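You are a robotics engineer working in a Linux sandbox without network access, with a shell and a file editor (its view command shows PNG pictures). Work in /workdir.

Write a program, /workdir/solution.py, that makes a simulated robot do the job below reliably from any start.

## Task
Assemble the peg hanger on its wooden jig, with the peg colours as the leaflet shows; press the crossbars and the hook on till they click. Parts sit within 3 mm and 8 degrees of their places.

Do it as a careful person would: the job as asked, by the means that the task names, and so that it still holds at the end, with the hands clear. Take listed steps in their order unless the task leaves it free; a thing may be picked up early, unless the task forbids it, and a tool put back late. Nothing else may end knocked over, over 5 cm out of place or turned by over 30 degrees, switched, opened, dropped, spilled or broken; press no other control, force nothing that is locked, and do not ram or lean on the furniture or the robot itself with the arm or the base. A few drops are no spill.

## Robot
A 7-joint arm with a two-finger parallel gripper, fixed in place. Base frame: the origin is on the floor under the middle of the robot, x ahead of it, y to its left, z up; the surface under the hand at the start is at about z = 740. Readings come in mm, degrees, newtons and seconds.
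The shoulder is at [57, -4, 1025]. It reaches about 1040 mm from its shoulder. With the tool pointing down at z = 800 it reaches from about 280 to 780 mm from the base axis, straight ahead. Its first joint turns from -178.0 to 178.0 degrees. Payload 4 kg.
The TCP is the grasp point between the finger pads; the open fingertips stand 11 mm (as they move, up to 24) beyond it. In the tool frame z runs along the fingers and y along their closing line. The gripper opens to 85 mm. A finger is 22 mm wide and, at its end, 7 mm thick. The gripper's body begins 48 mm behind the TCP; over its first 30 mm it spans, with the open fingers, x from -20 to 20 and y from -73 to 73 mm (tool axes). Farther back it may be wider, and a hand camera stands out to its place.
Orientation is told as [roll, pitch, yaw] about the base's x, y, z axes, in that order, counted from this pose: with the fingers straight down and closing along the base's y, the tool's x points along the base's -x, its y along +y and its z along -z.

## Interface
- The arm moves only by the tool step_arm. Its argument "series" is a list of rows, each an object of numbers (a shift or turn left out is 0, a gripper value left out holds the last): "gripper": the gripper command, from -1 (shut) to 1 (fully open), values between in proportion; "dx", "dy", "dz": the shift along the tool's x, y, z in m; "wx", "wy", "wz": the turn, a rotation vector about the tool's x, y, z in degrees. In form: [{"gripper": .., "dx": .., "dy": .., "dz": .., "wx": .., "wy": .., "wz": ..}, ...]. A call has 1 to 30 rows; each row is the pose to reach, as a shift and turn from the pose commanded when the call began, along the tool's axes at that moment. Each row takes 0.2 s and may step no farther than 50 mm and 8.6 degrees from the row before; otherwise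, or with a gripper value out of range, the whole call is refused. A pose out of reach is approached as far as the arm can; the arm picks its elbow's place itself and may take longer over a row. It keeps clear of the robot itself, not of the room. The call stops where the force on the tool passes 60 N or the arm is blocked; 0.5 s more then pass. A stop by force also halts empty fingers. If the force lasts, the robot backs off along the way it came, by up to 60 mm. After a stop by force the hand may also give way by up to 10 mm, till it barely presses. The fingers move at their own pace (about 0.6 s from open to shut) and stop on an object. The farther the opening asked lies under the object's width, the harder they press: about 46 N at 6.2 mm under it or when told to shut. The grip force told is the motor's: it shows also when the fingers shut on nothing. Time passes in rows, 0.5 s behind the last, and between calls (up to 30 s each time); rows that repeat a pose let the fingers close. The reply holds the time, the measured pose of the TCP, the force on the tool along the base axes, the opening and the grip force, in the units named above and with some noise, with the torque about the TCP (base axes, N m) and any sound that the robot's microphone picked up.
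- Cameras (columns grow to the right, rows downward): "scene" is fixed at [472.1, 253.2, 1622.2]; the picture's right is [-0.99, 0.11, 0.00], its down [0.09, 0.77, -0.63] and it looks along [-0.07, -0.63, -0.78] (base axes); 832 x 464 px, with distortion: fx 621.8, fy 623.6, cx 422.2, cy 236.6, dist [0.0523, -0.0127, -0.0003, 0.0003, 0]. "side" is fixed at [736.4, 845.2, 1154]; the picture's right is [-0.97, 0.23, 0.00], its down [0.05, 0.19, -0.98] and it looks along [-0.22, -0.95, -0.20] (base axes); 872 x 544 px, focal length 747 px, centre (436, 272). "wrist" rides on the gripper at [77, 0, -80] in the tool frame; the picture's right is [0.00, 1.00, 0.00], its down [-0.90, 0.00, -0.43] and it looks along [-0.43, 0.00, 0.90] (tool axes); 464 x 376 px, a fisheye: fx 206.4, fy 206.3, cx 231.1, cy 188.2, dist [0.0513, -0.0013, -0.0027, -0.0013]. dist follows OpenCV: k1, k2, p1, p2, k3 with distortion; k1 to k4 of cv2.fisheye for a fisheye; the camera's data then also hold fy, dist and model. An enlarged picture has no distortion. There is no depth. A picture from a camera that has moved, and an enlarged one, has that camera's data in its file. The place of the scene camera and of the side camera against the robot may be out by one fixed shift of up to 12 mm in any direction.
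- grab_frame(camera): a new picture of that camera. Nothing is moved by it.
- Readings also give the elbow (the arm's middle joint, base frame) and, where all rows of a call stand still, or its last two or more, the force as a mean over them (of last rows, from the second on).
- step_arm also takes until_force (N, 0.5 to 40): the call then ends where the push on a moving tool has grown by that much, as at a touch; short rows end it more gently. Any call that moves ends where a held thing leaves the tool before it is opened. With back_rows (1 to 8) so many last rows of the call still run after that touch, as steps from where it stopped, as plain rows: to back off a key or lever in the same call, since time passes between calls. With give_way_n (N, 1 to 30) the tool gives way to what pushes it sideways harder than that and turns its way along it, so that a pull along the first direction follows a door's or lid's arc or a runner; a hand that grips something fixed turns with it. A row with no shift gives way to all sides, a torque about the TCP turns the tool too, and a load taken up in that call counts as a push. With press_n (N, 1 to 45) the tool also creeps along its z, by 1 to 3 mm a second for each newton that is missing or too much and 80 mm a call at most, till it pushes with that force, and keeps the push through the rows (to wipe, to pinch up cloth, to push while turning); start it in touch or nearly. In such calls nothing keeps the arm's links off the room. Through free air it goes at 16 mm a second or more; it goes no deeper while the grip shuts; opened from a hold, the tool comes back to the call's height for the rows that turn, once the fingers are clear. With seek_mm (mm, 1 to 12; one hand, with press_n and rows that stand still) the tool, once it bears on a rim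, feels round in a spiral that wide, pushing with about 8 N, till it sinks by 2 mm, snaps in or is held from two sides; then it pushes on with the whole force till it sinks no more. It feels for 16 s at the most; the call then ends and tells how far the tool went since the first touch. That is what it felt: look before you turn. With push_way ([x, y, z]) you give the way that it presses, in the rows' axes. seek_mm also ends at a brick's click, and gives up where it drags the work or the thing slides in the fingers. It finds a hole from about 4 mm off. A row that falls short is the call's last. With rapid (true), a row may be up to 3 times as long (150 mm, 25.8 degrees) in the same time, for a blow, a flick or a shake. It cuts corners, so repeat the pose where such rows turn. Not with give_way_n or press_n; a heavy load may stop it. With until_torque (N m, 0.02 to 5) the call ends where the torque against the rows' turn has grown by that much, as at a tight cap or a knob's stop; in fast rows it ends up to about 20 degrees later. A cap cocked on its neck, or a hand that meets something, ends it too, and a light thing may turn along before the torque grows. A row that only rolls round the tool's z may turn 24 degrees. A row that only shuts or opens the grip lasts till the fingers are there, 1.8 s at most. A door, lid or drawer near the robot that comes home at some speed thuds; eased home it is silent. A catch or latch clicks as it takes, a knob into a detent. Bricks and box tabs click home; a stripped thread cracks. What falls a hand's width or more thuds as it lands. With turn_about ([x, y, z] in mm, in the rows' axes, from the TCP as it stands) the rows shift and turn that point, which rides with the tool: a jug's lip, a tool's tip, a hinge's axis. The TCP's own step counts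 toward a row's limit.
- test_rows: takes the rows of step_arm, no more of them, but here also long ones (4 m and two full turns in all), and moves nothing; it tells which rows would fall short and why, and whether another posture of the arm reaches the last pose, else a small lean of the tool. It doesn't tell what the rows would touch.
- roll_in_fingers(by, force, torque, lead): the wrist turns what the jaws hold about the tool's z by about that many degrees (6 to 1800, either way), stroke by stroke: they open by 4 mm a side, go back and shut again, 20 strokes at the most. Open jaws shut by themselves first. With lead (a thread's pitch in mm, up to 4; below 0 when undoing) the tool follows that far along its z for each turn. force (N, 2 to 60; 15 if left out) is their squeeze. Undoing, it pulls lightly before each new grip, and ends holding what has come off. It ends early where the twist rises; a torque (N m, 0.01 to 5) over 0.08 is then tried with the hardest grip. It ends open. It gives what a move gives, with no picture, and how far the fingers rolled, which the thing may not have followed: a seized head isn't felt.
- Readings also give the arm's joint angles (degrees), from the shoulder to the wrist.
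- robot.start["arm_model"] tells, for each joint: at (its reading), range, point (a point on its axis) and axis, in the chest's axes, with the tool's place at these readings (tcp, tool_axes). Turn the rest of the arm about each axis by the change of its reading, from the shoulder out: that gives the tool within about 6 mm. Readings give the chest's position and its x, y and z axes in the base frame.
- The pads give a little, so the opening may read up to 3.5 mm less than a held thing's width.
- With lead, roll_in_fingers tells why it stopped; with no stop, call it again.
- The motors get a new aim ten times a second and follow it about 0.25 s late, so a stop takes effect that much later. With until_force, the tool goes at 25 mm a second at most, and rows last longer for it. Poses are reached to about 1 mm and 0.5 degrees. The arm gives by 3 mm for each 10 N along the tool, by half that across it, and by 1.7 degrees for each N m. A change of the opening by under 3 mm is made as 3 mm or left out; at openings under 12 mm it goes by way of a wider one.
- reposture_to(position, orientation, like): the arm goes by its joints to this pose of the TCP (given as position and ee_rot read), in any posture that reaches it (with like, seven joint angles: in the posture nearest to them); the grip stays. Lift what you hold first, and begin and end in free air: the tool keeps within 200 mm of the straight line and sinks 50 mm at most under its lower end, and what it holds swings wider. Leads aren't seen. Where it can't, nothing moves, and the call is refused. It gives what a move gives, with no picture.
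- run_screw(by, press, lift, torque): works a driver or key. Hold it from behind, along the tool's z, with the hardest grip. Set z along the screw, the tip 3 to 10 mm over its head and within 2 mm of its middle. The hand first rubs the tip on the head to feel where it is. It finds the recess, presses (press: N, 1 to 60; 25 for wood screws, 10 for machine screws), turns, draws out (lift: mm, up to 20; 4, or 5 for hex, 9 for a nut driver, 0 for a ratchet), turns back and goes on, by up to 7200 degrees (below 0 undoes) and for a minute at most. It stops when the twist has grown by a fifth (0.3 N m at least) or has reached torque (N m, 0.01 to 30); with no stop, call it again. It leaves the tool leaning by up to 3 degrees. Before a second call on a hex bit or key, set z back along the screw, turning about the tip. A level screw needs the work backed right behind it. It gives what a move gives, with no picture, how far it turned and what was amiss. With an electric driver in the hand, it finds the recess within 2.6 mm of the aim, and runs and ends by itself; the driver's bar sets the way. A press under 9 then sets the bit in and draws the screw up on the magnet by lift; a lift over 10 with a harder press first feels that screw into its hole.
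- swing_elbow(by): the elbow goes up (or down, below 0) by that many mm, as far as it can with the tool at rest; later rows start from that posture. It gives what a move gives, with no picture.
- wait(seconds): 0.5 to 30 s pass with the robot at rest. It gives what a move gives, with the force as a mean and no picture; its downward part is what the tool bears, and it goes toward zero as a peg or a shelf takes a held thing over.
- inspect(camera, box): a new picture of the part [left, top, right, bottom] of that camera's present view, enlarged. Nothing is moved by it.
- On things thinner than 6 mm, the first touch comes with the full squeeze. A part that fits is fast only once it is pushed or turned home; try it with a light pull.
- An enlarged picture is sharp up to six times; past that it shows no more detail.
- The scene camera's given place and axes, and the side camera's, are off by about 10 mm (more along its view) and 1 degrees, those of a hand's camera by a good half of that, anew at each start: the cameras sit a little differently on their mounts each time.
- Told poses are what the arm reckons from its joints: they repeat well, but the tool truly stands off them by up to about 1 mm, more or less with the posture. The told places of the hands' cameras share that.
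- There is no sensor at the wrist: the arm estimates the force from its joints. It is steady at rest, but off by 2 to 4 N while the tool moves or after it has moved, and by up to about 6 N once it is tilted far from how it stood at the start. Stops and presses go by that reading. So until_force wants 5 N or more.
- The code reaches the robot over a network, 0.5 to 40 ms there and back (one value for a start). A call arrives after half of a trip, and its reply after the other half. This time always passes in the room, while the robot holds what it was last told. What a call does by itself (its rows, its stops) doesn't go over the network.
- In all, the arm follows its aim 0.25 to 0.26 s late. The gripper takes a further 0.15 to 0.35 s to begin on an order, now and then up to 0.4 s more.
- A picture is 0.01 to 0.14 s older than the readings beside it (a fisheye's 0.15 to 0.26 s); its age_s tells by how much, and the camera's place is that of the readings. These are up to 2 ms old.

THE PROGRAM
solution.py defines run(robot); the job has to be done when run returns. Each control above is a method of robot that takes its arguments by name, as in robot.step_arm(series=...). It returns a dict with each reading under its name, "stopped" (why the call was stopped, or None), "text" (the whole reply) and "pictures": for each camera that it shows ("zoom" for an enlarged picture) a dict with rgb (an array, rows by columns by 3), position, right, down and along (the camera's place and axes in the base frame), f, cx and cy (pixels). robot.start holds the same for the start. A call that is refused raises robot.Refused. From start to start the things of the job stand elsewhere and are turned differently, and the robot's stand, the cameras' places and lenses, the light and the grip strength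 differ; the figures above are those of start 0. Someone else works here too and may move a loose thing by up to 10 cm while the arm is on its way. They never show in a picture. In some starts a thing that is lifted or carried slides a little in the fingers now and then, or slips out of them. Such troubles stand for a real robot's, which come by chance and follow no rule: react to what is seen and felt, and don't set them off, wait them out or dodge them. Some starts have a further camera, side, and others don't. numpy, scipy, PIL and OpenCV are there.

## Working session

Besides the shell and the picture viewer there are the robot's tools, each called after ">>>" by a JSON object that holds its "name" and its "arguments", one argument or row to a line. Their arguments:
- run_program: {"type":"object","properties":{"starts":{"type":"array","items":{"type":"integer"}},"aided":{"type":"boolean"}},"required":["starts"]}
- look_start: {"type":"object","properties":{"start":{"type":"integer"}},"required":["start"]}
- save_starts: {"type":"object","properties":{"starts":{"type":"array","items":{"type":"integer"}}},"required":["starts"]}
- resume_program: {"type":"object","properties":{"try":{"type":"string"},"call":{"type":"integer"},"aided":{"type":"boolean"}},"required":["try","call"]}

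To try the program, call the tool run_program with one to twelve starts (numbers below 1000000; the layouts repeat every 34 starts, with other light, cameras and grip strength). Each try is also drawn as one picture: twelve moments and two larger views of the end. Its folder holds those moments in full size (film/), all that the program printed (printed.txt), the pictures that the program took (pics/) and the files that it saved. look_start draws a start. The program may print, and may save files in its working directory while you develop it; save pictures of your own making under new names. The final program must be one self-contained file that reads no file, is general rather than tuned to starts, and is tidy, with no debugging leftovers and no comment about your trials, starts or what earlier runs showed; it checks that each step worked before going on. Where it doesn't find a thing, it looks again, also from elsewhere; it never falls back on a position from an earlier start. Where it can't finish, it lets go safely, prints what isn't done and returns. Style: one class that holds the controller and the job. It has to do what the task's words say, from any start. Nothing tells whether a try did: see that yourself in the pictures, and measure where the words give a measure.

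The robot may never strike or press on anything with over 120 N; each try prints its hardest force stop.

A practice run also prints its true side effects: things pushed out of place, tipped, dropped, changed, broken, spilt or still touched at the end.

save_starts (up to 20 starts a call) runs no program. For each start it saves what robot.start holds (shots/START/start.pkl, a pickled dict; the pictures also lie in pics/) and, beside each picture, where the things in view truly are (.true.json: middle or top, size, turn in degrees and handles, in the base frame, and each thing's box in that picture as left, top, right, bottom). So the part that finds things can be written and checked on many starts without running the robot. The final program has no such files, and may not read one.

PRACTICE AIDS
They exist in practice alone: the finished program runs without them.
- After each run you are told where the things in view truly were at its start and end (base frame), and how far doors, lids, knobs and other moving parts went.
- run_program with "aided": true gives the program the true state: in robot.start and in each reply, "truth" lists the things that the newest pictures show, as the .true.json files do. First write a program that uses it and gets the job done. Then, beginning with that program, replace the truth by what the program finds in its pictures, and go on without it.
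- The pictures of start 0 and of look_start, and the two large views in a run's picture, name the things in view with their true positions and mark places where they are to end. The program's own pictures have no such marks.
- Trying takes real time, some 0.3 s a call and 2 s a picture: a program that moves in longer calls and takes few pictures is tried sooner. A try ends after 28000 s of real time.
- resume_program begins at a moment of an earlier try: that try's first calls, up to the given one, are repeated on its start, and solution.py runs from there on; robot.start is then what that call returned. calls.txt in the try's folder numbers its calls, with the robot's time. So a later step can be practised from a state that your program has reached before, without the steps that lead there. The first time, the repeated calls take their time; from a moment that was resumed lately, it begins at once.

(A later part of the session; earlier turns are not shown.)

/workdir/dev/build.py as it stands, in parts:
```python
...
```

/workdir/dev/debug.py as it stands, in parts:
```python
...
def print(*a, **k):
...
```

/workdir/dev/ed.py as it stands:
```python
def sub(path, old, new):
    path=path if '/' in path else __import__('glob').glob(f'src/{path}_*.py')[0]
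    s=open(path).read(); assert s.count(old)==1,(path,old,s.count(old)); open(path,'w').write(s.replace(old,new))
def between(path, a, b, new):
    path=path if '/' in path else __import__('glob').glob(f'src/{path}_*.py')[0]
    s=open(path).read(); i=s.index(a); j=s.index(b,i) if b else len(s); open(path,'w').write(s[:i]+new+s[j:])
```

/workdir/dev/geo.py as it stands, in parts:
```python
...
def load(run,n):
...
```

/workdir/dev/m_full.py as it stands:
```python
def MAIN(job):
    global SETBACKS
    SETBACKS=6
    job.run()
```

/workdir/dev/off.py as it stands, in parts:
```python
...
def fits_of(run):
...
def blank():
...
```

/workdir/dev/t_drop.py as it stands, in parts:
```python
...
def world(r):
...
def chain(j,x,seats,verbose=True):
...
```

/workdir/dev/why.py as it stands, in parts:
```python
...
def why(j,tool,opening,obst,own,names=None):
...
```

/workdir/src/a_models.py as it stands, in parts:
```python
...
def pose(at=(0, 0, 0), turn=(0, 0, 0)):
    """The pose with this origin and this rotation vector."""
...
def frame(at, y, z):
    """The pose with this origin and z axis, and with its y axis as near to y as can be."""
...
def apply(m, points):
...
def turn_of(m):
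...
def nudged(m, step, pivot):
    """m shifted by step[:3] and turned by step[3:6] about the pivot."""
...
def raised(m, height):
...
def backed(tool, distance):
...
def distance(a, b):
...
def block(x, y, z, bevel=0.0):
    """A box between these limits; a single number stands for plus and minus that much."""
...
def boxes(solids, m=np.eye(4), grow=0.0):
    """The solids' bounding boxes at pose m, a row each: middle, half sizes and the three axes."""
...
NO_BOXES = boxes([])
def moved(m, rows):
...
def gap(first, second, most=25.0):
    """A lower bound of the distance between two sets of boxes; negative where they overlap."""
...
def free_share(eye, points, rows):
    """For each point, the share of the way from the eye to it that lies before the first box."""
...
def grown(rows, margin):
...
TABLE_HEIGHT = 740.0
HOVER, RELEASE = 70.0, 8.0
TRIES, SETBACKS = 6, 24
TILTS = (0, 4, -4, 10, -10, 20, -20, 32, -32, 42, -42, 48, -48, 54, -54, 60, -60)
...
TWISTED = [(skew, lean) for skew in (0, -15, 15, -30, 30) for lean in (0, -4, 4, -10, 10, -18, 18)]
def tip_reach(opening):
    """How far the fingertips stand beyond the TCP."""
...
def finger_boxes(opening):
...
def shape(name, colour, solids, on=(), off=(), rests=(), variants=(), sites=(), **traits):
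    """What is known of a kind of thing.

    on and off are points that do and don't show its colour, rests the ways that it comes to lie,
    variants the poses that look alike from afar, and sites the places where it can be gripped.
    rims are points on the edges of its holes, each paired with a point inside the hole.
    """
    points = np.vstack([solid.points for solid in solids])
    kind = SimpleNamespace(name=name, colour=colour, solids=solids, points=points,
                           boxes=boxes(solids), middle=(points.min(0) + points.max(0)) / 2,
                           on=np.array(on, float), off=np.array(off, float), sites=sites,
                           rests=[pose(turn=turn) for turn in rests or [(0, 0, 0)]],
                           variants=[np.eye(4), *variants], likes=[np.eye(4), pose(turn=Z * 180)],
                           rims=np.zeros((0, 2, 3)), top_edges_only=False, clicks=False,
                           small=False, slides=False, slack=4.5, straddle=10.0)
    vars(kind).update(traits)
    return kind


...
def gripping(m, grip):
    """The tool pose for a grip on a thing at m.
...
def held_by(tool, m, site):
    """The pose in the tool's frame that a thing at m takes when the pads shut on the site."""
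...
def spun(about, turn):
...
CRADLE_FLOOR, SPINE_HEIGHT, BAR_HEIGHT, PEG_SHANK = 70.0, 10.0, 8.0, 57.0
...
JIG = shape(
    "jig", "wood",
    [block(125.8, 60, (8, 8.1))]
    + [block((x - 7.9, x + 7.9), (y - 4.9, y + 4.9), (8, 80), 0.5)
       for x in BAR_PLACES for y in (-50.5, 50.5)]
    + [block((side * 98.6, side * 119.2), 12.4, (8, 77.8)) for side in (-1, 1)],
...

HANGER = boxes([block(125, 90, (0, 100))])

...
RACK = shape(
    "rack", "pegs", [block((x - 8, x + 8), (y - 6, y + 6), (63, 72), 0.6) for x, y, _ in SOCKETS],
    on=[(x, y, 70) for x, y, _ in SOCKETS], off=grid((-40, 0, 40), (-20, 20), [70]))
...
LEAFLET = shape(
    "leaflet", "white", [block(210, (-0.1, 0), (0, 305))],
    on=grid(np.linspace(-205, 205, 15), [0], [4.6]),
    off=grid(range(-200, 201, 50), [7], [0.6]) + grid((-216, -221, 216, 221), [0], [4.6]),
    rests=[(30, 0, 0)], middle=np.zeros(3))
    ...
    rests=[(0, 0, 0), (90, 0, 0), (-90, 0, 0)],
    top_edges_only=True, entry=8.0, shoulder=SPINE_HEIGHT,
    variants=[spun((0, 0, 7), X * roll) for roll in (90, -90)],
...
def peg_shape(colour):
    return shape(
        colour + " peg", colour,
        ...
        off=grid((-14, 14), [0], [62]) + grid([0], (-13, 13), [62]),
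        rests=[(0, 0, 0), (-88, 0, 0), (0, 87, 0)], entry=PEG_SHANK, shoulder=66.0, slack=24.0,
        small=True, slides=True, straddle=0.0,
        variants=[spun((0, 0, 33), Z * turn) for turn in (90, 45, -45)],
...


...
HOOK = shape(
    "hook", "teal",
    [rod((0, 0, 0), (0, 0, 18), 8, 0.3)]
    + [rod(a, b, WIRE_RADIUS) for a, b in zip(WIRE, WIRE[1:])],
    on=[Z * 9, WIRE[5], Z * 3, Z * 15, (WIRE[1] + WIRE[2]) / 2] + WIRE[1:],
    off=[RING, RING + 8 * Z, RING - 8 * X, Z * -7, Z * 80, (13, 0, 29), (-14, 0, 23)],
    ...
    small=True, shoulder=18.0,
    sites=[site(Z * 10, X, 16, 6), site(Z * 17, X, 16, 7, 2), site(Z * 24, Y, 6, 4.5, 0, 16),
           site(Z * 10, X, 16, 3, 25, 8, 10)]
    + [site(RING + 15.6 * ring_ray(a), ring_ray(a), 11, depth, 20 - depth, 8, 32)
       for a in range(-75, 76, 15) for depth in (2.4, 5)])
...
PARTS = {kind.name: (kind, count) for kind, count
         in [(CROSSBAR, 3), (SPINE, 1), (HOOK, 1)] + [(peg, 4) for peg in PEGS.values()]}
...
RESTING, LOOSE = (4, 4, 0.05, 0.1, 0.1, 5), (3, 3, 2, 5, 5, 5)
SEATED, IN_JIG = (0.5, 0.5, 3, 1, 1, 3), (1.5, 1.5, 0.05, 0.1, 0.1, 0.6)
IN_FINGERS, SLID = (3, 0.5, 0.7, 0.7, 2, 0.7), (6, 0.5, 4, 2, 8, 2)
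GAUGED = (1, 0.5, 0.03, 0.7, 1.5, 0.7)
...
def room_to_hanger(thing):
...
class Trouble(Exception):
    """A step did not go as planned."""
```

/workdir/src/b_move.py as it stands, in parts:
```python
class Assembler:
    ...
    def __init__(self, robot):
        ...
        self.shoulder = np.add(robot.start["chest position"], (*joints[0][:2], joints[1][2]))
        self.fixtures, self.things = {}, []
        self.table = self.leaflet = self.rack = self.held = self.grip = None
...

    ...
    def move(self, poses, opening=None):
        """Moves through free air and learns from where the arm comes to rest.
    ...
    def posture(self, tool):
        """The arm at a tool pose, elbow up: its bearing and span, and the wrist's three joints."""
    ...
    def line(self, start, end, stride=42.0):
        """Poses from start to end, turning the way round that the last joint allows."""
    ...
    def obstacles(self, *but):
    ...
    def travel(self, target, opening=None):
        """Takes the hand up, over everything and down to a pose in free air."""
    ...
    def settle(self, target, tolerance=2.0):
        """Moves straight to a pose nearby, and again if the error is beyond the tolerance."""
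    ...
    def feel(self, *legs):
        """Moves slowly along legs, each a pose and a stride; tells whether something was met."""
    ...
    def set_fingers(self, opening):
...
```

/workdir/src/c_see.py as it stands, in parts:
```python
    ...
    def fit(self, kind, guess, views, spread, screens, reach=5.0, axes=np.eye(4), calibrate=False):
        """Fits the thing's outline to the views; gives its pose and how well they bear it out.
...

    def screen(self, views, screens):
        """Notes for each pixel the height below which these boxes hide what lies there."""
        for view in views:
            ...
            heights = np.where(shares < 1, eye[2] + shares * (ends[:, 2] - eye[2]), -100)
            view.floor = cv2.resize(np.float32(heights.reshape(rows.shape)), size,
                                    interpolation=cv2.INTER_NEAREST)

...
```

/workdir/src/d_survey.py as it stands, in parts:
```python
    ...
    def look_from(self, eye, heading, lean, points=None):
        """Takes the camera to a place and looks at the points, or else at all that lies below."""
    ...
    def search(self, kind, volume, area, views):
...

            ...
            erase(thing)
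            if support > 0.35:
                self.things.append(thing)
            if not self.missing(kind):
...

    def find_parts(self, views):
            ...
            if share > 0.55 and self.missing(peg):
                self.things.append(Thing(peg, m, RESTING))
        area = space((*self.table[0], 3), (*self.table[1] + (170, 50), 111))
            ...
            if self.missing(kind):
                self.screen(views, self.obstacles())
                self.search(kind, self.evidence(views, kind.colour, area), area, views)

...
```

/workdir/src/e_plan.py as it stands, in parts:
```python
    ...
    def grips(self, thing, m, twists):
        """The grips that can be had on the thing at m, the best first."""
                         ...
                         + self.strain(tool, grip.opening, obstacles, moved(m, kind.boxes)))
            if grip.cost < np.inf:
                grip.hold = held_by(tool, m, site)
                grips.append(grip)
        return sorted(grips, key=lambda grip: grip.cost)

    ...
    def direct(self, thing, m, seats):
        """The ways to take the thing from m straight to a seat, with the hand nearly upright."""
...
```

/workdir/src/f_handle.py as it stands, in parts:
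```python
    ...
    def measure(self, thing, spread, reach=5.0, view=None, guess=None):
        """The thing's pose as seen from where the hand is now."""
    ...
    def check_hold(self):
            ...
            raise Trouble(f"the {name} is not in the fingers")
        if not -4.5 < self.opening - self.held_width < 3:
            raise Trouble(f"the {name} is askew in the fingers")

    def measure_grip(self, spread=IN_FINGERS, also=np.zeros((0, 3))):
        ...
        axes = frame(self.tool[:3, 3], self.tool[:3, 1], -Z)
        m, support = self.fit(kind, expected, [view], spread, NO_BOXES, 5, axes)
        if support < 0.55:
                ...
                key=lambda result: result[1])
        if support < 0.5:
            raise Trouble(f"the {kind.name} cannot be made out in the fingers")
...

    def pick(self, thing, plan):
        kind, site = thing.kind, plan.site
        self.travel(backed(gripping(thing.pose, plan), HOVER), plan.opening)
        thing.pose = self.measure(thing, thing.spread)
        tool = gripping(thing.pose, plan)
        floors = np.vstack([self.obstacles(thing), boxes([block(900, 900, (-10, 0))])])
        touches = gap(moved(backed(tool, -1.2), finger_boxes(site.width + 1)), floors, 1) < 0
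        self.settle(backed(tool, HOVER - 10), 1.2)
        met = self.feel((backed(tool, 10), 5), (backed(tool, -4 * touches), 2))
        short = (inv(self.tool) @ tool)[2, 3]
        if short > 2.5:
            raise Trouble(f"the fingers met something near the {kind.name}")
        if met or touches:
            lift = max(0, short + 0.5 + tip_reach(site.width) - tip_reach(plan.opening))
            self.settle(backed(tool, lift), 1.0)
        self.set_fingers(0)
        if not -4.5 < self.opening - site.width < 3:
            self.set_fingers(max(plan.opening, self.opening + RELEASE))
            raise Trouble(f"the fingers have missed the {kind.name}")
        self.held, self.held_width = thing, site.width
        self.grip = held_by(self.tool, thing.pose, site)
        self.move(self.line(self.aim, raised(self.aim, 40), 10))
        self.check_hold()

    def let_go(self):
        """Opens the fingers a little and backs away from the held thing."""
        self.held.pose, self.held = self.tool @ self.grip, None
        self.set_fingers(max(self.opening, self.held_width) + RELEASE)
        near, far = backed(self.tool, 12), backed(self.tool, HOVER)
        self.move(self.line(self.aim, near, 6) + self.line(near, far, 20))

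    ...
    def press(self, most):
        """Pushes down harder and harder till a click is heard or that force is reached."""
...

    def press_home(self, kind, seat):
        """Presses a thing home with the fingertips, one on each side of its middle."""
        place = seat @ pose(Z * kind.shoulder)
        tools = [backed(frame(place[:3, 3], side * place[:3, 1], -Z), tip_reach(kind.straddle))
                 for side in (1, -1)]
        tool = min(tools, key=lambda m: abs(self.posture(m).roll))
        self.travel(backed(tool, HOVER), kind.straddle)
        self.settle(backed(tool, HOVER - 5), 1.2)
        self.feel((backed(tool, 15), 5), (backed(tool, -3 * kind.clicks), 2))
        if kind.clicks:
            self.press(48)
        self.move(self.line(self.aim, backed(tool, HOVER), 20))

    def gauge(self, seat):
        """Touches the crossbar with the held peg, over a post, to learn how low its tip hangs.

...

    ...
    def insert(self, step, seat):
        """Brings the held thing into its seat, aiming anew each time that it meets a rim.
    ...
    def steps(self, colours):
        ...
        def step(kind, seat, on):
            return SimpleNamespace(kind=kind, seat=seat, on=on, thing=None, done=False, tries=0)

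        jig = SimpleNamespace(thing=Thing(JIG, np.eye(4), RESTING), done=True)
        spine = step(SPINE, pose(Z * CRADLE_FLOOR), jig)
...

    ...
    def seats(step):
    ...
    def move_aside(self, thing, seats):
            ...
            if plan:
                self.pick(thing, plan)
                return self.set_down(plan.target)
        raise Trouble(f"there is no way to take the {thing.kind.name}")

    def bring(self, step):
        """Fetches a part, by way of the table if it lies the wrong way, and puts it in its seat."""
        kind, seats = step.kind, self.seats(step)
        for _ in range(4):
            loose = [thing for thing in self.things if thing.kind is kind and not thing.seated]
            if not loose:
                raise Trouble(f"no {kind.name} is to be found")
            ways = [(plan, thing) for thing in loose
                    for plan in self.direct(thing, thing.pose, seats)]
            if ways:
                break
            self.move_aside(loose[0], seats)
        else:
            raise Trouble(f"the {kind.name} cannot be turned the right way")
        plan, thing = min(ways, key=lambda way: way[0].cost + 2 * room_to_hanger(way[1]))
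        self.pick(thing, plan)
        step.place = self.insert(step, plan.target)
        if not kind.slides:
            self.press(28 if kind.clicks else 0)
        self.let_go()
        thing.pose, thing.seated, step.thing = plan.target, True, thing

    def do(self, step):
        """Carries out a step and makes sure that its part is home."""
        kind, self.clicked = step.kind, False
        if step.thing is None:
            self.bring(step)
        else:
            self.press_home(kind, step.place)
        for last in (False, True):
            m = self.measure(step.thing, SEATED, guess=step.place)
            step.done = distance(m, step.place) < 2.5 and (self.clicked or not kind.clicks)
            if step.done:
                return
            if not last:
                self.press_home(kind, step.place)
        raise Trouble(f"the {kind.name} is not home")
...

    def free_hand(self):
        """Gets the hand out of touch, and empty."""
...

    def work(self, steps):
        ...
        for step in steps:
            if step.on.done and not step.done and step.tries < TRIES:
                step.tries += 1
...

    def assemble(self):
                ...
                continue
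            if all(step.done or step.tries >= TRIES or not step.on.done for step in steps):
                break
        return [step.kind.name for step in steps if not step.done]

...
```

View /workdir/v/a.png

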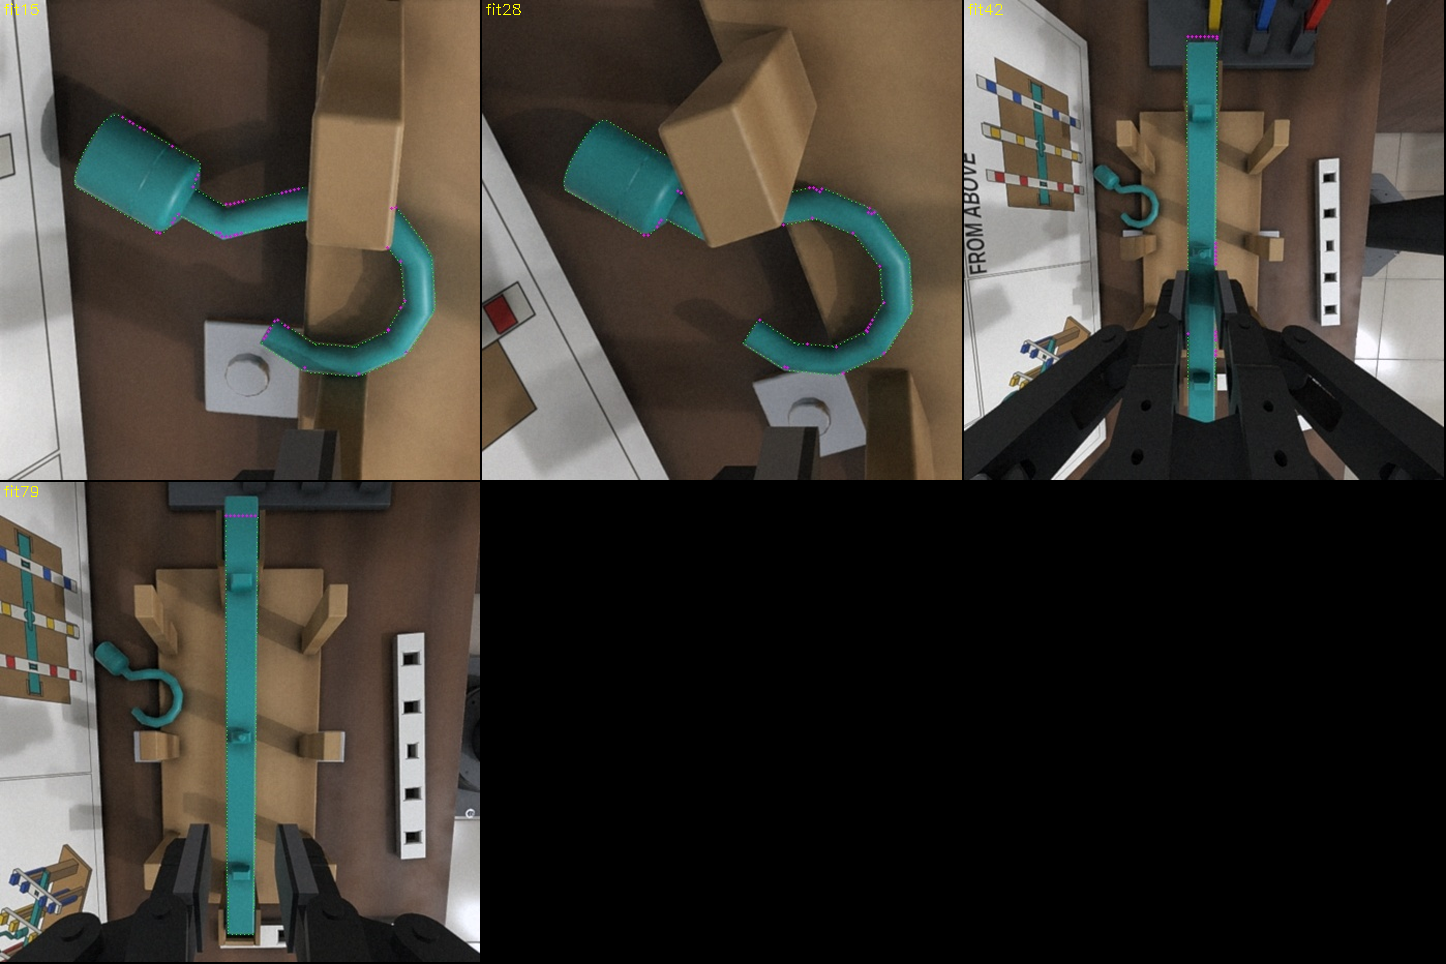

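```bash
cd /workdir; grep -n -E "spine" runs/021_start38/log.txt | sed -n 9,32p | cut -c1-135; cat dev/why.py
```

```text
69:#61  fit26 spine v9 sup 0.94 [317.7 -108.3 -0][0 0 87] d [0.3 0 -0] [-0 0 -0.2]
74:#61   found spine [317.7 -108.3 -0][0 0 87]
103:#86  fit36 spine v9 sup 0.85 [317.3 -108.7 1.3][-0.3 -0.4 87.1] d [-0.4 3.7 2.3] [0.1 -0.5 2.1]
104:#86  fit37 spine v9 sup 0.08 [311.1 -105 10.2][72.7 70 65.3] d [0.5 7.4 3.3] [-0.3 3.4 2.3]
105:#86  fit38 spine v9 sup 0.08 [322.2 -105.5 9][-73.3 -68.4 66.6] d [-2.4 7 2.3] [-1.2 -2.5 2]
106:#86  fit39 spine v9 sup 0.91 [317.6 -108.5 -0][0 -0 87] d [0.4 0.2 -0] [0 0 -0.2]
111:#86   found spine [317.6 -108.5 -0][0 -0 87]
113:#86 PICK spine [317.6 -108.5 -0][0 -0 87] site [25 0 5] w 16 side 1 tilt 20 0 0 cost 13 -> [0 0 70][0 0 0]
115:#88  fit41 spine v1 sup 0.93 [318 -108.4 0][0 -0 87.3] d [0.4 0.2 0] [-0 0 0.3]
120:#92 INSERT spine
122:#95  fit42 spine v1 sup 0.00 [25.7 -0.1 28.8][0.6 178.2 0.5] d [-0.1 -0 0.2] [0 -1.7 -0.4]
132:#104  fit79 spine v1 sup 0.40 [-1 0.5 66.8][0.3 1.9 0.1] d [-0.3 0.7 -3.2] [0.3 1.8 0]
138:#109  fit80 spine v1 sup 0.00 [-0 -1 74][-0.2 -0.4 2.2] d [0 -0.7 4] [-0.2 -0.5 2.1]
139:PRINT the spine is not where it should be
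145:#116  fit81 spine v3 sup 0.00 [0 0 70][0 0 0] d [0 0 0] [0 0 0]
146:PRINT a spine is out of its seat
164:#134  fit89 spine v9 sup 0.50 [-13.7 26.3 10.3][-1.9 -0.3 -1.7] d [3.2 -1.3 -0.7] [-1.9 -0.3 -1.7]
165:#134  fit90 spine v9 sup 0.17 [-13.5 32.7 18.3][90.9 -1.7 -1] d [3.1 -2.3 0] [0.9 -0.5 -1.7]
166:#134  fit91 spine v9 sup 0.92 [-13.8 22.4 18.4][-90.9 1 -1.7] d [3.6 1.4 0.2] [-0.9 -0.4 -1.7]
167:#134  fit92 spine v9 sup 0.85 [-13.5 22.8 16][-90 1.3 -1.3] d [0.3 0.4 0] [-0 -0 0.1]
172:#134   found spine [-13.5 22.8 16][-90 1.3 -1.3]
174:PRINT there is no way to take the spine
194:#153  fit101 spine v9 sup 0.47 [-14.1 26.2 10.3][-2.6 -0.1 -1.6] d [2.9 -1.2 -0.7] [-2.6 -0.1 -1.6]
195:#153  fit102 spine v9 sup 0.17 [-14 32.7 18][90.6 -1.9 -0.9] d [2.6 -2.3 -0.1] [0.6 -0.7 -1.8]
exec(open('dev/t_drop.py').read().split("if __name__")[0])
def why(j,tool,opening,obst,own,names=None):
    way=[tool,backed(tool,HOVER),raised(tool,45)]
    if slant(tool[:3,2],-Z)>61: return 'slant'
    if not all(j.reaches(m) for m in way):
        a=[j.posture(m) for m in way]; return f'reach span {max(x.span for x in a):.0f} bend {min(x.bend for x in a):.0f}-{max(x.bend for x in a):.0f} roll {a[0].roll:.0f}'
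    f=finger_boxes(opening); hand=np.vstack([f,grown(HAND_BOXES,4)])
    lo=corners(moved(tool,hand))[...,2].min(1)
    if lo.min()<0.2: return f'table box{lo.argmin()} {lo.min():.1f}'
    if gap(moved(tool,f),own,1)<0.5: return 'own'
    for k,m in enumerate(way+[backed(tool,d) for d in (4,15,35)]+[raised(tool,20)]):
        h=moved(m,hand)
        if gap(h,obst,5)<0.2:
            g,a,b=min((gap(h[a:a+1],obst[b:b+1],5),a,b) for a in range(len(h)) for b in range(len(obst)))
            return f'way{k} hand{a} obst{obst[b][0].round()} {g:.1f}'
    return 'ok'
if __name__=='__main__':
    j,steps=world('runs/012_start27'); h=next(x for x in j.things if x.kind is HOOK); print(h.pose.round(2), j.leaflet[:3,3])
    ob=j.obstacles(h)
    for k,s in enumerate(HOOK.sites[:2]):
      for side in (1,-1):
        for tilt,lean in ((0,4),(0,-4),(10,4),(10,-4),(-10,4),(-10,-4)):
            g=SimpleNamespace(site=s,side=side,tilt=tilt,skew=0,lean=lean); t=gripping(h.pose,g)
            print(k,side,tilt,lean,t[:3,3].round(),why(j,t,s.opening,ob,moved(h.pose,HOOK.boxes)))
```

```bash
cd /workdir; cat > /tmp/t.py <<'EOF'
exec(open('dev/off.py').read())
KINDS={k.name:k for k in [JIG,RACK,LEAFLET]+[p[0] for p in PARTS.values()]}
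j=blank()
for run in ['021_start38','021_start42','021_start36','021_start55','020_start0','020_start3']:
    d=glob.glob(f'runs/{run}*')[0]; F=fits_of(run); j.fixtures=pickle.load(open(d+'/world.pkl','rb'))[3]
    for n,f in F.items():
        if tuple(f.spread)!=IN_FINGERS or 'peg' in f.name: continue
        j.mount=f.mount; k=KINDS[f.name]; out=[]
        for spread,reach in ((IN_FINGERS,5),((1,.5,2,.7,4,.7),8),((6,.5,4,2,8,2),8)):
            m,s=j.fit(k,f.guess,[f.view],spread,f.screens,reach,f.axes)
            dl=inv(f.axes)@m@inv(f.guess)@f.axes; c=apply(inv(f.axes)@f.guess,k.middle)
            dd=apply(dl,c)-c; out.append(f'{s:.2f} x{dd[0]:.1f} z{dd[2]:.1f} p{turn_of(dl)[1]:.1f}')
        print(run[4:],n,f.name,' | '.join(out))
EOF
python /tmp/t.py
```

```text
start38 42 spine 0.00 x-0.1 z0.2 p-1.7 | 0.88 x-0.3 z1.6 p-2.3 | 0.87 x-0.8 z2.3 p-1.7
start42 17 spine 0.90 x0.2 z0.0 p-0.3 | 0.91 x0.3 z0.1 p-0.3 | 0.91 x0.3 z0.2 p-0.4
start42 21 crossbar 0.93 x-0.3 z0.2 p0.1 | 0.93 x-0.3 z0.3 p0.1 | 0.93 x-0.3 z0.3 p0.1
start42 25 crossbar 0.94 x-0.3 z0.2 p-0.1 | 0.94 x-0.2 z0.3 p-0.2 | 0.94 x-0.2 z0.3 p-0.2
start42 29 crossbar 0.98 x0.1 z0.1 p-0.2 | 0.98 x0.1 z0.1 p-0.2 | 0.98 x0.1 z0.1 p-0.2
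start36 17 hook 0.79 x-0.1 z-2.3 p2.2 | 0.77 x0.1 z-2.5 p2.4 | 0.79 x0.0 z-2.6 p1.4
start36 19 spine 0.92 x-0.2 z-0.0 p0.3 | 0.92 x-0.2 z-0.0 p0.2 | 0.90 x-0.3 z-0.1 p0.3
start36 23 crossbar 0.92 x0.3 z-0.1 p-0.2 | 0.91 x0.3 z-0.1 p-0.2 | 0.91 x0.3 z-0.1 p-0.2
start36 27 crossbar 0.98 x0.6 z-0.5 p0.1 | 0.98 x0.6 z-0.6 p0.1 | 0.98 x0.6 z-0.6 p0.1
start36 40 crossbar 0.98 x0.1 z0.1 p-0.2 | 0.98 x0.1 z0.1 p-0.2 | 0.98 x0.1 z0.1 p-0.2
start55 17 hook 0.82 x-0.1 z0.0 p-0.7 | 0.86 x-0.2 z0.2 p-0.8 | 0.81 x-0.5 z0.8 p-1.3
start55 19 spine 0.88 x0.4 z0.0 p-0.2 | 0.88 x0.2 z0.0 p-0.1 | 0.88 x0.9 z0.6 p-0.2
start55 23 crossbar 0.97 x-0.0 z0.1 p-0.0 | 0.97 x-0.0 z0.1 p-0.0 | 0.97 x-0.0 z0.1 p-0.0
start55 27 crossbar 0.96 x0.0 z0.1 p-0.1 | 0.96 x0.0 z0.2 p-0.1 | 0.96 x0.0 z0.2 p-0.1
start55 31 crossbar 0.91 x-0.1 z0.3 p-0.1 | 0.93 x-0.1 z0.4 p-0.1 | 0.94 x-0.0 z0.4 p-0.2
start55 52 crossbar 0.95 x-0.1 z0.7 p-0.4 | 0.95 x-0.1 z0.9 p-0.5 | 0.95 x-0.1 z0.9 p-0.5
start55 73 spine 0.69 x-0.1 z0.1 p0.0 | 0.69 x0.0 z0.6 p0.1 | 0.69 x-0.0 z1.4 p0.5
start55 92 crossbar 0.95 x0.1 z0.5 p-0.3 | 0.95 x0.1 z0.6 p-0.3 | 0.95 x0.1 z0.6 p-0.3
start55 111 spine 0.00 x-0.5 z0.4 p-2.5 | 0.00 x-0.0 z1.9 p-3.6 | 0.63 x-2.0 z4.1 p-3.3Traceback (most recent call last):
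  File "/tmp/t.py", line 5, in <module>
    d=glob.glob(f'runs/{run}*')[0]; F=fits_of(run); j.fixtures=pickle.load(open(d+'/world.pkl','rb'))[3]
                                                                           ~~~~^^^^^^^^^^^^^^^^^^^^^
FileNotFoundError: [Errno 2] No such file or directory: 'runs/020_start0/world.pkl'
```

```bash
cd /workdir; cat > /tmp/e.py <<'EOF'
exec(open('dev/ed.py').read())
sub('a','IN_FINGERS, SLID = (3, 0.5, 0.7, 0.7, 2, 0.7), (6, 0.5, 4, 2, 8, 2)','IN_FINGERS, SLID = (1.5, 0.5, 2, 0.7, 4, 0.7), (4, 0.5, 4, 2, 8, 2)')
between('f','        m, support = self.fit(kind, expected, [view], spread, NO_BOXES, 5, axes)','        if support < 0.5:','''        m, support = self.fit(kind, expected, [view], spread, NO_BOXES, 8, axes)
        if support < 0.55:
            pads = apply(self.tool, Z * 20)
            slides = [pose(shift) @ spun(pads, axes[:3, 1] * turn) @ expected
                      for shift in (0 * Z, -8 * Z, 10 * axes[:3, 0], -10 * axes[:3, 0])
                      for turn in (0, -8, 8, -18, 18, -32, 32)]
            fits = [self.fit(kind, slid, [view], SLID, NO_BOXES, 8, axes) for slid in slides]
            m, support = max(fits + [(m, support)], key=lambda result: result[1] - 0.03 * norm(
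                apply(result[0] @ inv(expected), pads) - pads))
''')
EOF
python /tmp/e.py; grep -E "found hook|PRINT" runs/021_start61/log.txt | cut -c1-120 | head -8; cat > /tmp/t.py <<'EOF'
exec(open('dev/why.py').read().split("if __name__")[0])
from collections import Counter
j,steps=world('runs/021_start61'); h=next(x for x in j.things if x.kind is HOOK); print(h.pose.round(2), j.leaflet[:3,3], turn_of(j.leaflet), apply(inv(j.origin),j.shoulder))
ob=j.obstacles(h)
for k,s in enumerate(HOOK.sites):
    C=Counter()
    for side in (1,-1):
        for tilt in TILTS:
          for skew,lean in TWISTED:
            if abs(tilt)>s.most_tilt or abs(h.pose[2,:3]@s.across)>.72 or (abs(lean) > 4 and s.width not in range(12, 17)): continue
            g=SimpleNamespace(site=s,side=side,tilt=tilt,skew=skew,lean=lean); t=gripping(h.pose,g)
            w=why(j,t,s.opening+.4*abs(skew)-3,ob,moved(h.pose,HOOK.boxes)).split(); C[w[0] if not w[0].startswith('way') else w[1]+' '+''.join(w[2:-1])]+=1
    if k<4 or k%4==0: print(k,s.at.round(),C.most_common(6))
EOF
python /tmp/t.py; ls runs/021_start61/film | head -20
```

```text
#33   found hook [46.9 -75.5 9.5][-69.7 -77.7 71.2]
PRINT there is no way to take the hook
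#54   found hook [47 -75.4 9.5][-69.7 -77.7 71.2]
PRINT there is no way to take the hook
#73   found hook [47 -75.3 9.5][-69.6 -77.8 71.3]
PRINT the spine is not where it should be
#94   found hook [46.8 -75.4 9.5][-69.6 -77.8 71.3]
PRINT the spine is not where it should be
00_0s.png
01_13s.png
02_33s.png
03_45s.png
04_68s.png
05_81s.png
06_109s.png
07_127s.png
08_158s.png
09_179s.png
10_210s.png
11_223s.pngTraceback (most recent call last):
  File "/tmp/t.py", line 1, in <module>
    exec(open('dev/why.py').read().split("if __name__")[0])
    ~~~~^^^^^^^^^^^^^^^^^^^^^^^^^^^^^^^^^^^^^^^^^^^^^^^^^^^
  File "<string>", line 1
    exec(open('dev/t_drop.py').read().split("
                                            ^
SyntaxError: unterminated string literal (detected at line 1)
```

```bash
cd /workdir; sed -i "1s/.*/exec(open('dev\/t_drop.py').read().split('if __na'+'me__')[0])/" dev/why.py; python /tmp/t.py; python - <<'EOF'
import cv2,glob
f=sorted(glob.glob('/workdir/runs/021_start61/pics/*zoom*.png')); print(len(f),f[:3])
ims=[cv2.resize(cv2.imread(f[k]),(500,430)) for k in (0,1,4)]
import numpy as np; cv2.imwrite('/workdir/v/a.png',np.hstack(ims))
EOF
```

```text
[[ -0.11   0.09  -0.99  46.86]
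 [  0.99   0.01  -0.11 -75.49]
 [  0.    -1.    -0.09   9.51]
 [  0.     0.     0.     1.  ]] [  20.46 -110.28    0.  ] [28.52  0.02  0.08] [-36.07 642.56 284.89]
0 [ 0.  0. 10.] [('reach', 688), ('hand0 obst[75.-50.44.]', 85), ('table', 67), ('hand0 obst[0.-50.44.]', 53), ('hand5 obst[0.0.4.]', 49), ('hand1 obst[0.0.4.]', 49)]
1 [ 0.  0. 17.] [('reach', 692), ('hand0 obst[75.-50.44.]', 70), ('table', 70), ('own', 59), ('slant', 40), ('hand0 obst[0.-50.44.]', 39)]
2 [ 0.  0. 24.] []
3 [ 0.  0. 10.] [('reach', 188), ('hand5 obst[0.0.4.]', 41), ('hand1 obst[0.0.4.]', 41), ('hand0 obst[0.-50.44.]', 12), ('hand7 obst[0.-50.44.]', 12), ('hand3 obst[0.-50.44.]', 12)]
4 [-15.   0.  56.] [('reach', 198), ('own', 64), ('hand4 obst[0.-50.44.]', 3), ('hand8 obst[0.-50.44.]', 3), ('hand0 obst[21.-197.128.]', 2)]
8 [-11.   0.  63.] [('reach', 178), ('own', 68), ('hand4 obst[0.-50.44.]', 12), ('hand8 obst[0.-50.44.]', 9), ('hand13 obst[-109.0.39.]', 2), ('hand13 obst[-109.-10.74.]', 1)]
12 [-4.  0. 67.] [('reach', 186), ('own', 64), ('hand4 obst[0.-50.44.]', 7), ('hand8 obst[0.-50.44.]', 5), ('hand13 obst[21.-197.128.]', 3), ('hand0 obst[0.-50.44.]', 3)]
16 [ 4.  0. 67.] [('reach', 182), ('own', 76), ('hand0 obst[0.-50.44.]', 5), ('hand13 obst[21.-197.128.]', 4), ('hand4 obst[0.-50.44.]', 2), ('hand0 obst[-75.-50.44.]', 1)]
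20 [11.  0. 63.] [('reach', 148), ('own', 71), ('hand0 obst[0.-50.44.]', 34), ('hand0 obst[-75.-50.44.]', 3), ('hand13 obst[75.50.44.]', 3), ('hand13 obst[109.0.39.]', 3)]
24 [15.  0. 56.] [('reach', 128), ('own', 60), ('hand0 obst[0.-50.44.]', 21), ('hand5 obst[0.-50.44.]', 9), ('hand7 obst[0.-50.44.]', 8), ('hand3 obst[0.-50.44.]', 7)]
66 ['/workdir/runs/021_start61/pics/004_zoom.png', '/workdir/runs/021_start61/pics/006_zoom.png', '/workdir/runs/021_start61/pics/009_zoom.png']
```

View /workdir/v/a.png

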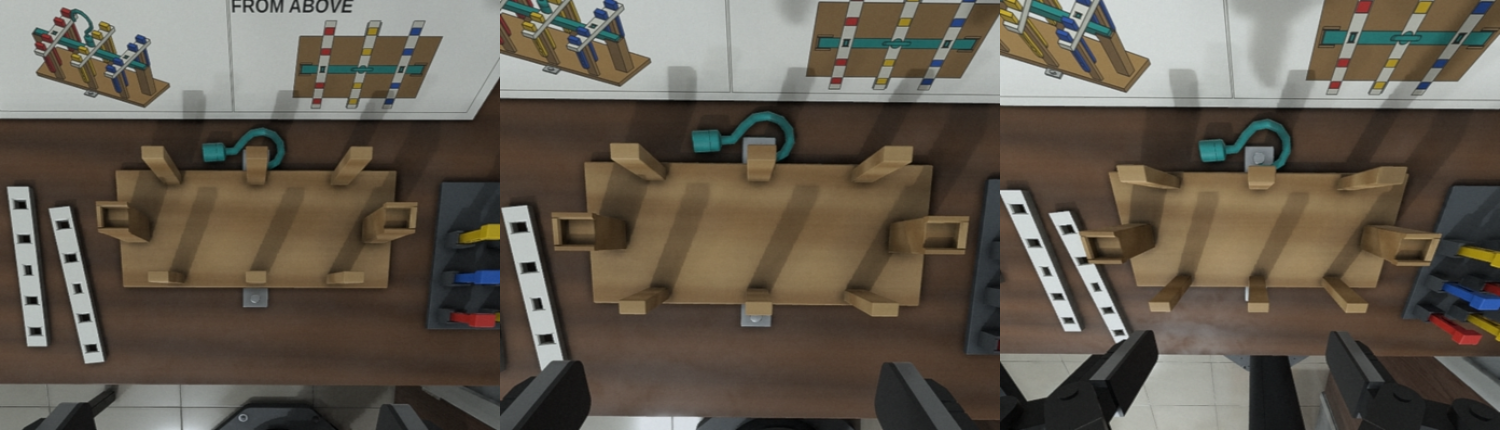

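```bash
cd /workdir; cat > /tmp/e.py <<'EOF'
exec(open('dev/ed.py').read())
sub('a','''site(Z * 24, Y, 6, 4.5, 0, 16),
           site(Z * 10, X, 16, 3, 25, 8, 10)]
''','''site(Z * 24, Y, 6, 4.5, 0, 16)]
    + [site((0, y, 10), X, 16, 3, 25 + 3 * abs(y), 8, 10) for y in (0, -2.5, 2.5, -4, 4)]
''')
sub('a','small=False, slides=False, slack=4.5, straddle=10.0)','small=False, slides=False, slack=4.5)')
sub('a','small=True, slides=True, straddle=0.0,','small=True, slides=True,')
sub('a','entry=8.0, shoulder=SPINE_HEIGHT,','entry=8.0,')
sub('a','entry=PEG_SHANK, shoulder=66.0, slack=24.0,','entry=PEG_SHANK, slack=24.0,')
sub('a','HOVER, RELEASE = 70.0, 8.0','HOVER, RELEASE, STRADDLE = 70.0, 8.0, 10.0')
sub('b','self.fixtures, self.things = {}, []','self.fixtures, self.things, self.failed_grips = {}, [], []')
sub('e','''            if grip.cost < np.inf:
''','''            if grip.cost < np.inf:
                grip.cost += 20 * sum(distance(tool, failed) + norm(turn_of(inv(tool) @ failed)) < 20
                                      for failed in self.failed_grips)
''')
between('f','    def pick(','    def let_go(','''    def pick(self, thing, plan):
        """Grips and lifts a thing; where the fingers come near its floor, they feel for it."""
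        kind, site = thing.kind, plan.site
        self.travel(backed(gripping(thing.pose, plan), HOVER), plan.opening)
        thing.pose = self.measure(thing, thing.spread)
        tool = gripping(thing.pose, plan)
        self.failed_grips.append(tool)
        floors = np.vstack([self.obstacles(thing), boxes([block(900, 900, (-10, 0))])])
        doubt = 1.2 if thing.spread is RESTING else 6
        touches = gap(moved(backed(tool, -doubt), finger_boxes(site.width + 1)), floors, 1) < 0
        self.settle(backed(tool, HOVER - 10), 1.2)
        met = self.feel((backed(tool, 10), 5), (backed(tool, -(doubt + 3) * touches), 2))
        short = (inv(self.tool) @ tool)[2, 3]
        if short > 2.5:
            raise Trouble(f"the fingers met something near the {kind.name}")
        if met or touches:
            lift = short + 0.5 + tip_reach(site.width) - tip_reach(plan.opening)
            self.settle(backed(tool, lift * met), 1.0)
        self.set_fingers(0)
        if not max(site.width - 5.5, 3) < self.opening < site.width + 3:
            self.set_fingers(max(plan.opening, self.opening + RELEASE))
            raise Trouble(f"the fingers have missed the {kind.name}")
        self.held, self.held_width = thing, self.opening
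        self.grip = held_by(self.tool, thing.pose, site)
        self.move(self.line(self.aim, raised(self.aim, 40), 10))
        self.check_hold()
        self.failed_grips.pop()

''')
sub('f','if not -4.5 < self.opening - self.held_width < 3:','if not -5.5 < self.opening - self.held_width < 3:')
between('f','    def press_home(','    def gauge(','''    def press_home(self, kind, seat):
        """Presses a thing home with the fingertips, one on each side of its middle."""
        place = seat @ pose(Z * kind.shoulder)
        tools = [backed(frame(place[:3, 3], side * place[:3, 1], -Z), tip_reach(STRADDLE))
                 for side in (1, -1)]
        tool = min(tools, key=lambda m: abs(self.posture(m).roll))
        self.travel(backed(tool, HOVER), STRADDLE)
        self.settle(backed(tool, HOVER - 5), 1.2)
        self.feel((backed(tool, 15), 5), (backed(tool, -3), 2))
        self.press(48)
        self.move(self.line(self.aim, backed(tool, HOVER), 20))

''')
between('f','        self.pick(thing, plan)\n        step.place','    def free_hand(','''        self.pick(thing, plan)
        place = self.insert(step, plan.target)
        if not kind.slides:
            self.press(28 if kind.clicks else 0)
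        self.let_go()
        return thing, plan.target, place

    def do(self, step):
        """Carries out a step and makes sure, by its click or by a look, that its part is home."""
        kind = step.kind
        thing, seat, place = self.bring(step)
        if kind.clicks:
            if not self.clicked:
                self.measure(thing, SEATED, guess=place)
                self.press_home(kind, place)
            home = self.clicked
        else:
            home = distance(self.measure(thing, SEATED, guess=place), place) < 2.8
        if not home:
            raise Trouble(f"the {kind.name} is not home")
        thing.pose, thing.seated, step.thing = seat, True, thing

    def review(self, steps):
        """Looks from several sides at the parts that no click holds; strikes out those astray."""
        clicked = [step for step in steps if step.thing and step.kind.clicks]
        placed = [step for step in steps if step.thing and not any(
            step is other or step is other.on for other in clicked)]
        if not placed:
            return
        points = np.vstack([apply(step.thing.pose, step.kind.points) for step in placed])
        views = [self.look_from(eye, heading, lean, points) for eye, heading, lean in (
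            ((-70, 30, 345), 0, 15), ((0, 20, 345), 90, 20), ((70, 30, 345), 180, 15))]
        for step in placed:
            thing = step.thing
            m, support = self.fit(step.kind, thing.pose, views, LOOSE, self.obstacles(thing), 3)
            off = norm(apply(m, step.kind.middle) - apply(thing.pose, step.kind.middle))
            if support < 0.2 or off > 5:
                print(f"a {step.kind.name} is out of its seat")
                thing.seated, step.thing = False, None

''')
sub('f','thing=None, done=False, tries=0)','thing=None, tries=0)')
sub('f','RESTING), done=True)','RESTING))')
sub('f','if step.on.done and not step.done and step.tries < TRIES:','if step.on.thing and not step.thing and step.tries < TRIES:')
sub('f','if all(step.done or step.tries >= TRIES or not step.on.done for step in steps):','if all(step.thing or step.tries >= TRIES or not step.on.thing for step in steps):')
sub('f','for step in steps if not step.done]','for step in steps if not step.thing]')
EOF
python /tmp/e.py; cat > /tmp/t.py <<'EOF'
exec(open('dev/t_drop.py').read().split('if __na'+'me__')[0])
j,steps=world('runs/021_start61'); h=next(x for x in j.things if x.kind is HOOK); m0=h.pose.copy()
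rng=np.random.default_rng(0)
for k in range(6):
    h.pose=nudged(m0,np.array([*rng.normal(0,1.2,2),0,0,0,rng.normal(0,1)])*(k>0),m0[:3,3]); t=time.time()
    g=j.grips(h,h.pose,TWISTED); print(h.pose[:2,3],len(g),round(time.time()-t,1),[(x.site.at.tolist(),x.tilt,x.skew,x.lean,round(x.cost)) for x in g[:2]])
h.pose=m0; print(*chain(j,h,j.seats(steps[-1]))[1],sep='\n')
EOF
python /tmp/t.py
```

```text
[ 46.86 -75.49] 84 7.7 [([0.0, -4.0, 10.0], 0, 0, -4, 47), ([0.0, -4.0, 10.0], 0, 0, 4, 47)]
[ 46.99 -76.13] 64 7.3 [([0.0, -4.0, 10.0], 0, 0, -4, 47), ([0.0, -4.0, 10.0], 0, 0, 4, 47)]
[ 48.43 -74.35] 78 7.7 [([0.0, -4.0, 10.0], 0, 0, 4, 47), ([0.0, -4.0, 10.0], 0, 0, -4, 47)]
[ 45.34 -76.23] 64 7.5 [([0.0, -4.0, 10.0], 4, 0, 4, 49), ([0.0, -4.0, 10.0], -4, 0, -4, 49)]
[ 44.07 -75.75] 64 7.2 [([0.0, -4.0, 10.0], 4, 0, 4, 49), ([0.0, -4.0, 10.0], -4, 0, -4, 49)]
[ 45.98 -76.14] 64 7.1 [([0.0, -4.0, 10.0], 4, 0, 4, 49), ([0.0, -4.0, 10.0], -4, 0, -4, 49)]
detour(84) at[ 0. -4. 10.] w16 d3 s-1 t0 k0 l-4 c82 -> [314.  41.  10.] z[ 0.5  0.9 -0.1]
detour(164) at[ 0.  0. 17.] w16 d7 s1 t-42 k0 l0 c57 -> [252.  72.  -0.] z[0. 0. 1.]
direct at[ 0.  0. 24.] w6 d4.5 s1 t0 k0 l0 c0 -> [ 0.  0. 88.] z[0. 0. 1.]
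```

```bash
cd /workdir; cat > /tmp/e.py <<'EOF'
exec(open('dev/ed.py').read())
between('f','    def bring(','    def review(','''    def fetch(self, step):
        """Picks up a part, by way of the table if it lies the wrong way; gives its seat."""
        kind, seats = step.kind, self.seats(step)
        for _ in range(4):
            loose = [thing for thing in self.things if thing.kind is kind and not thing.seated]
            if not loose:
                raise Trouble(f"no {kind.name} is to be found")
            ways = [(plan, thing) for thing in loose
                    for plan in self.direct(thing, thing.pose, seats)]
            if ways:
                plan, thing = min(ways, key=lambda way: way[0].cost + 2 * room_to_hanger(way[1]))
                self.pick(thing, plan)
                return plan.target
            self.move_aside(loose[0], seats)
        raise Trouble(f"the {kind.name} cannot be turned the right way")

    def do(self, step):
        """Carries out a step and makes sure, by its click or by a look, that its part is home."""
        kind, seat = step.kind, self.fetch(step)
        thing, place, seen_home = self.held, self.insert(step, seat), False
        try:
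            if not kind.slides:
                self.press(28 if kind.clicks else 0)
            self.let_go()
            if not self.clicked:
                off = distance(self.measure(thing, SEATED, guess=place), place)
                if kind.clicks:
                    self.press_home(kind, place)
                seen_home = off < 2.8 and not kind.clicks
        finally:
            if self.clicked or seen_home:
                thing.pose, thing.seated, step.thing = seat, True, thing
        if not step.thing:
            raise Trouble(f"the {kind.name} is not home")

''')
sub('f','''                self.check_hold()
                if (self.tool @ self.grip)[2, 3] - target[2, 3] < kind.slack:
                    return target
''','''                if self.clicked or (self.tool @ self.grip)[2, 3] - target[2, 3] < kind.slack:
                    return target
''')
sub('c','''    def screen(self, views, screens):
        """Notes for each pixel the height below which these boxes hide what lies there."""''','''    def screen(self, views, screens, decoys=NO_BOXES):
        """Notes for each pixel the height below which the screens hide what lies there.

        Pixels that show a decoy, which has the colour that is sought, tell nothing at all.
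        """''')
sub('c','''            view.floor = cv2.resize(''','''            heights[free_share(eye, ends, grown(decoys, 1.5)) < 1] = 1000
            view.floor = cv2.resize(''')
sub('d','''                self.screen(views, self.obstacles())
''','''                decoys = [moved(thing.pose, thing.kind.boxes) for thing in self.things
                          if thing.kind.colour == kind.colour]
                self.screen(views, self.obstacles(),
                            np.vstack([self.fixtures["leaflet"][:1], *decoys]))
''')
sub('d','''            if support > 0.35:
''','''            floors = np.vstack([self.obstacles(), TABLE])
            if support > 0.35 and abs(gap(moved(thing.pose, kind.boxes), floors)) < 9:
''')
sub('f','boxes([block(900, 900, (-10, 0))])','TABLE')
sub('a','HANGER = boxes([block(125, 90, (0, 100))])','TABLE, HANGER = boxes([block(900, 900, (-50, 0))]), boxes([block(125, 90, (0, 100))])')
EOF
python /tmp/e.py; python dev/build.py dev dev/m_full.py
```

```text
1533 lines
unknown names set()
unknown attrs set()
```

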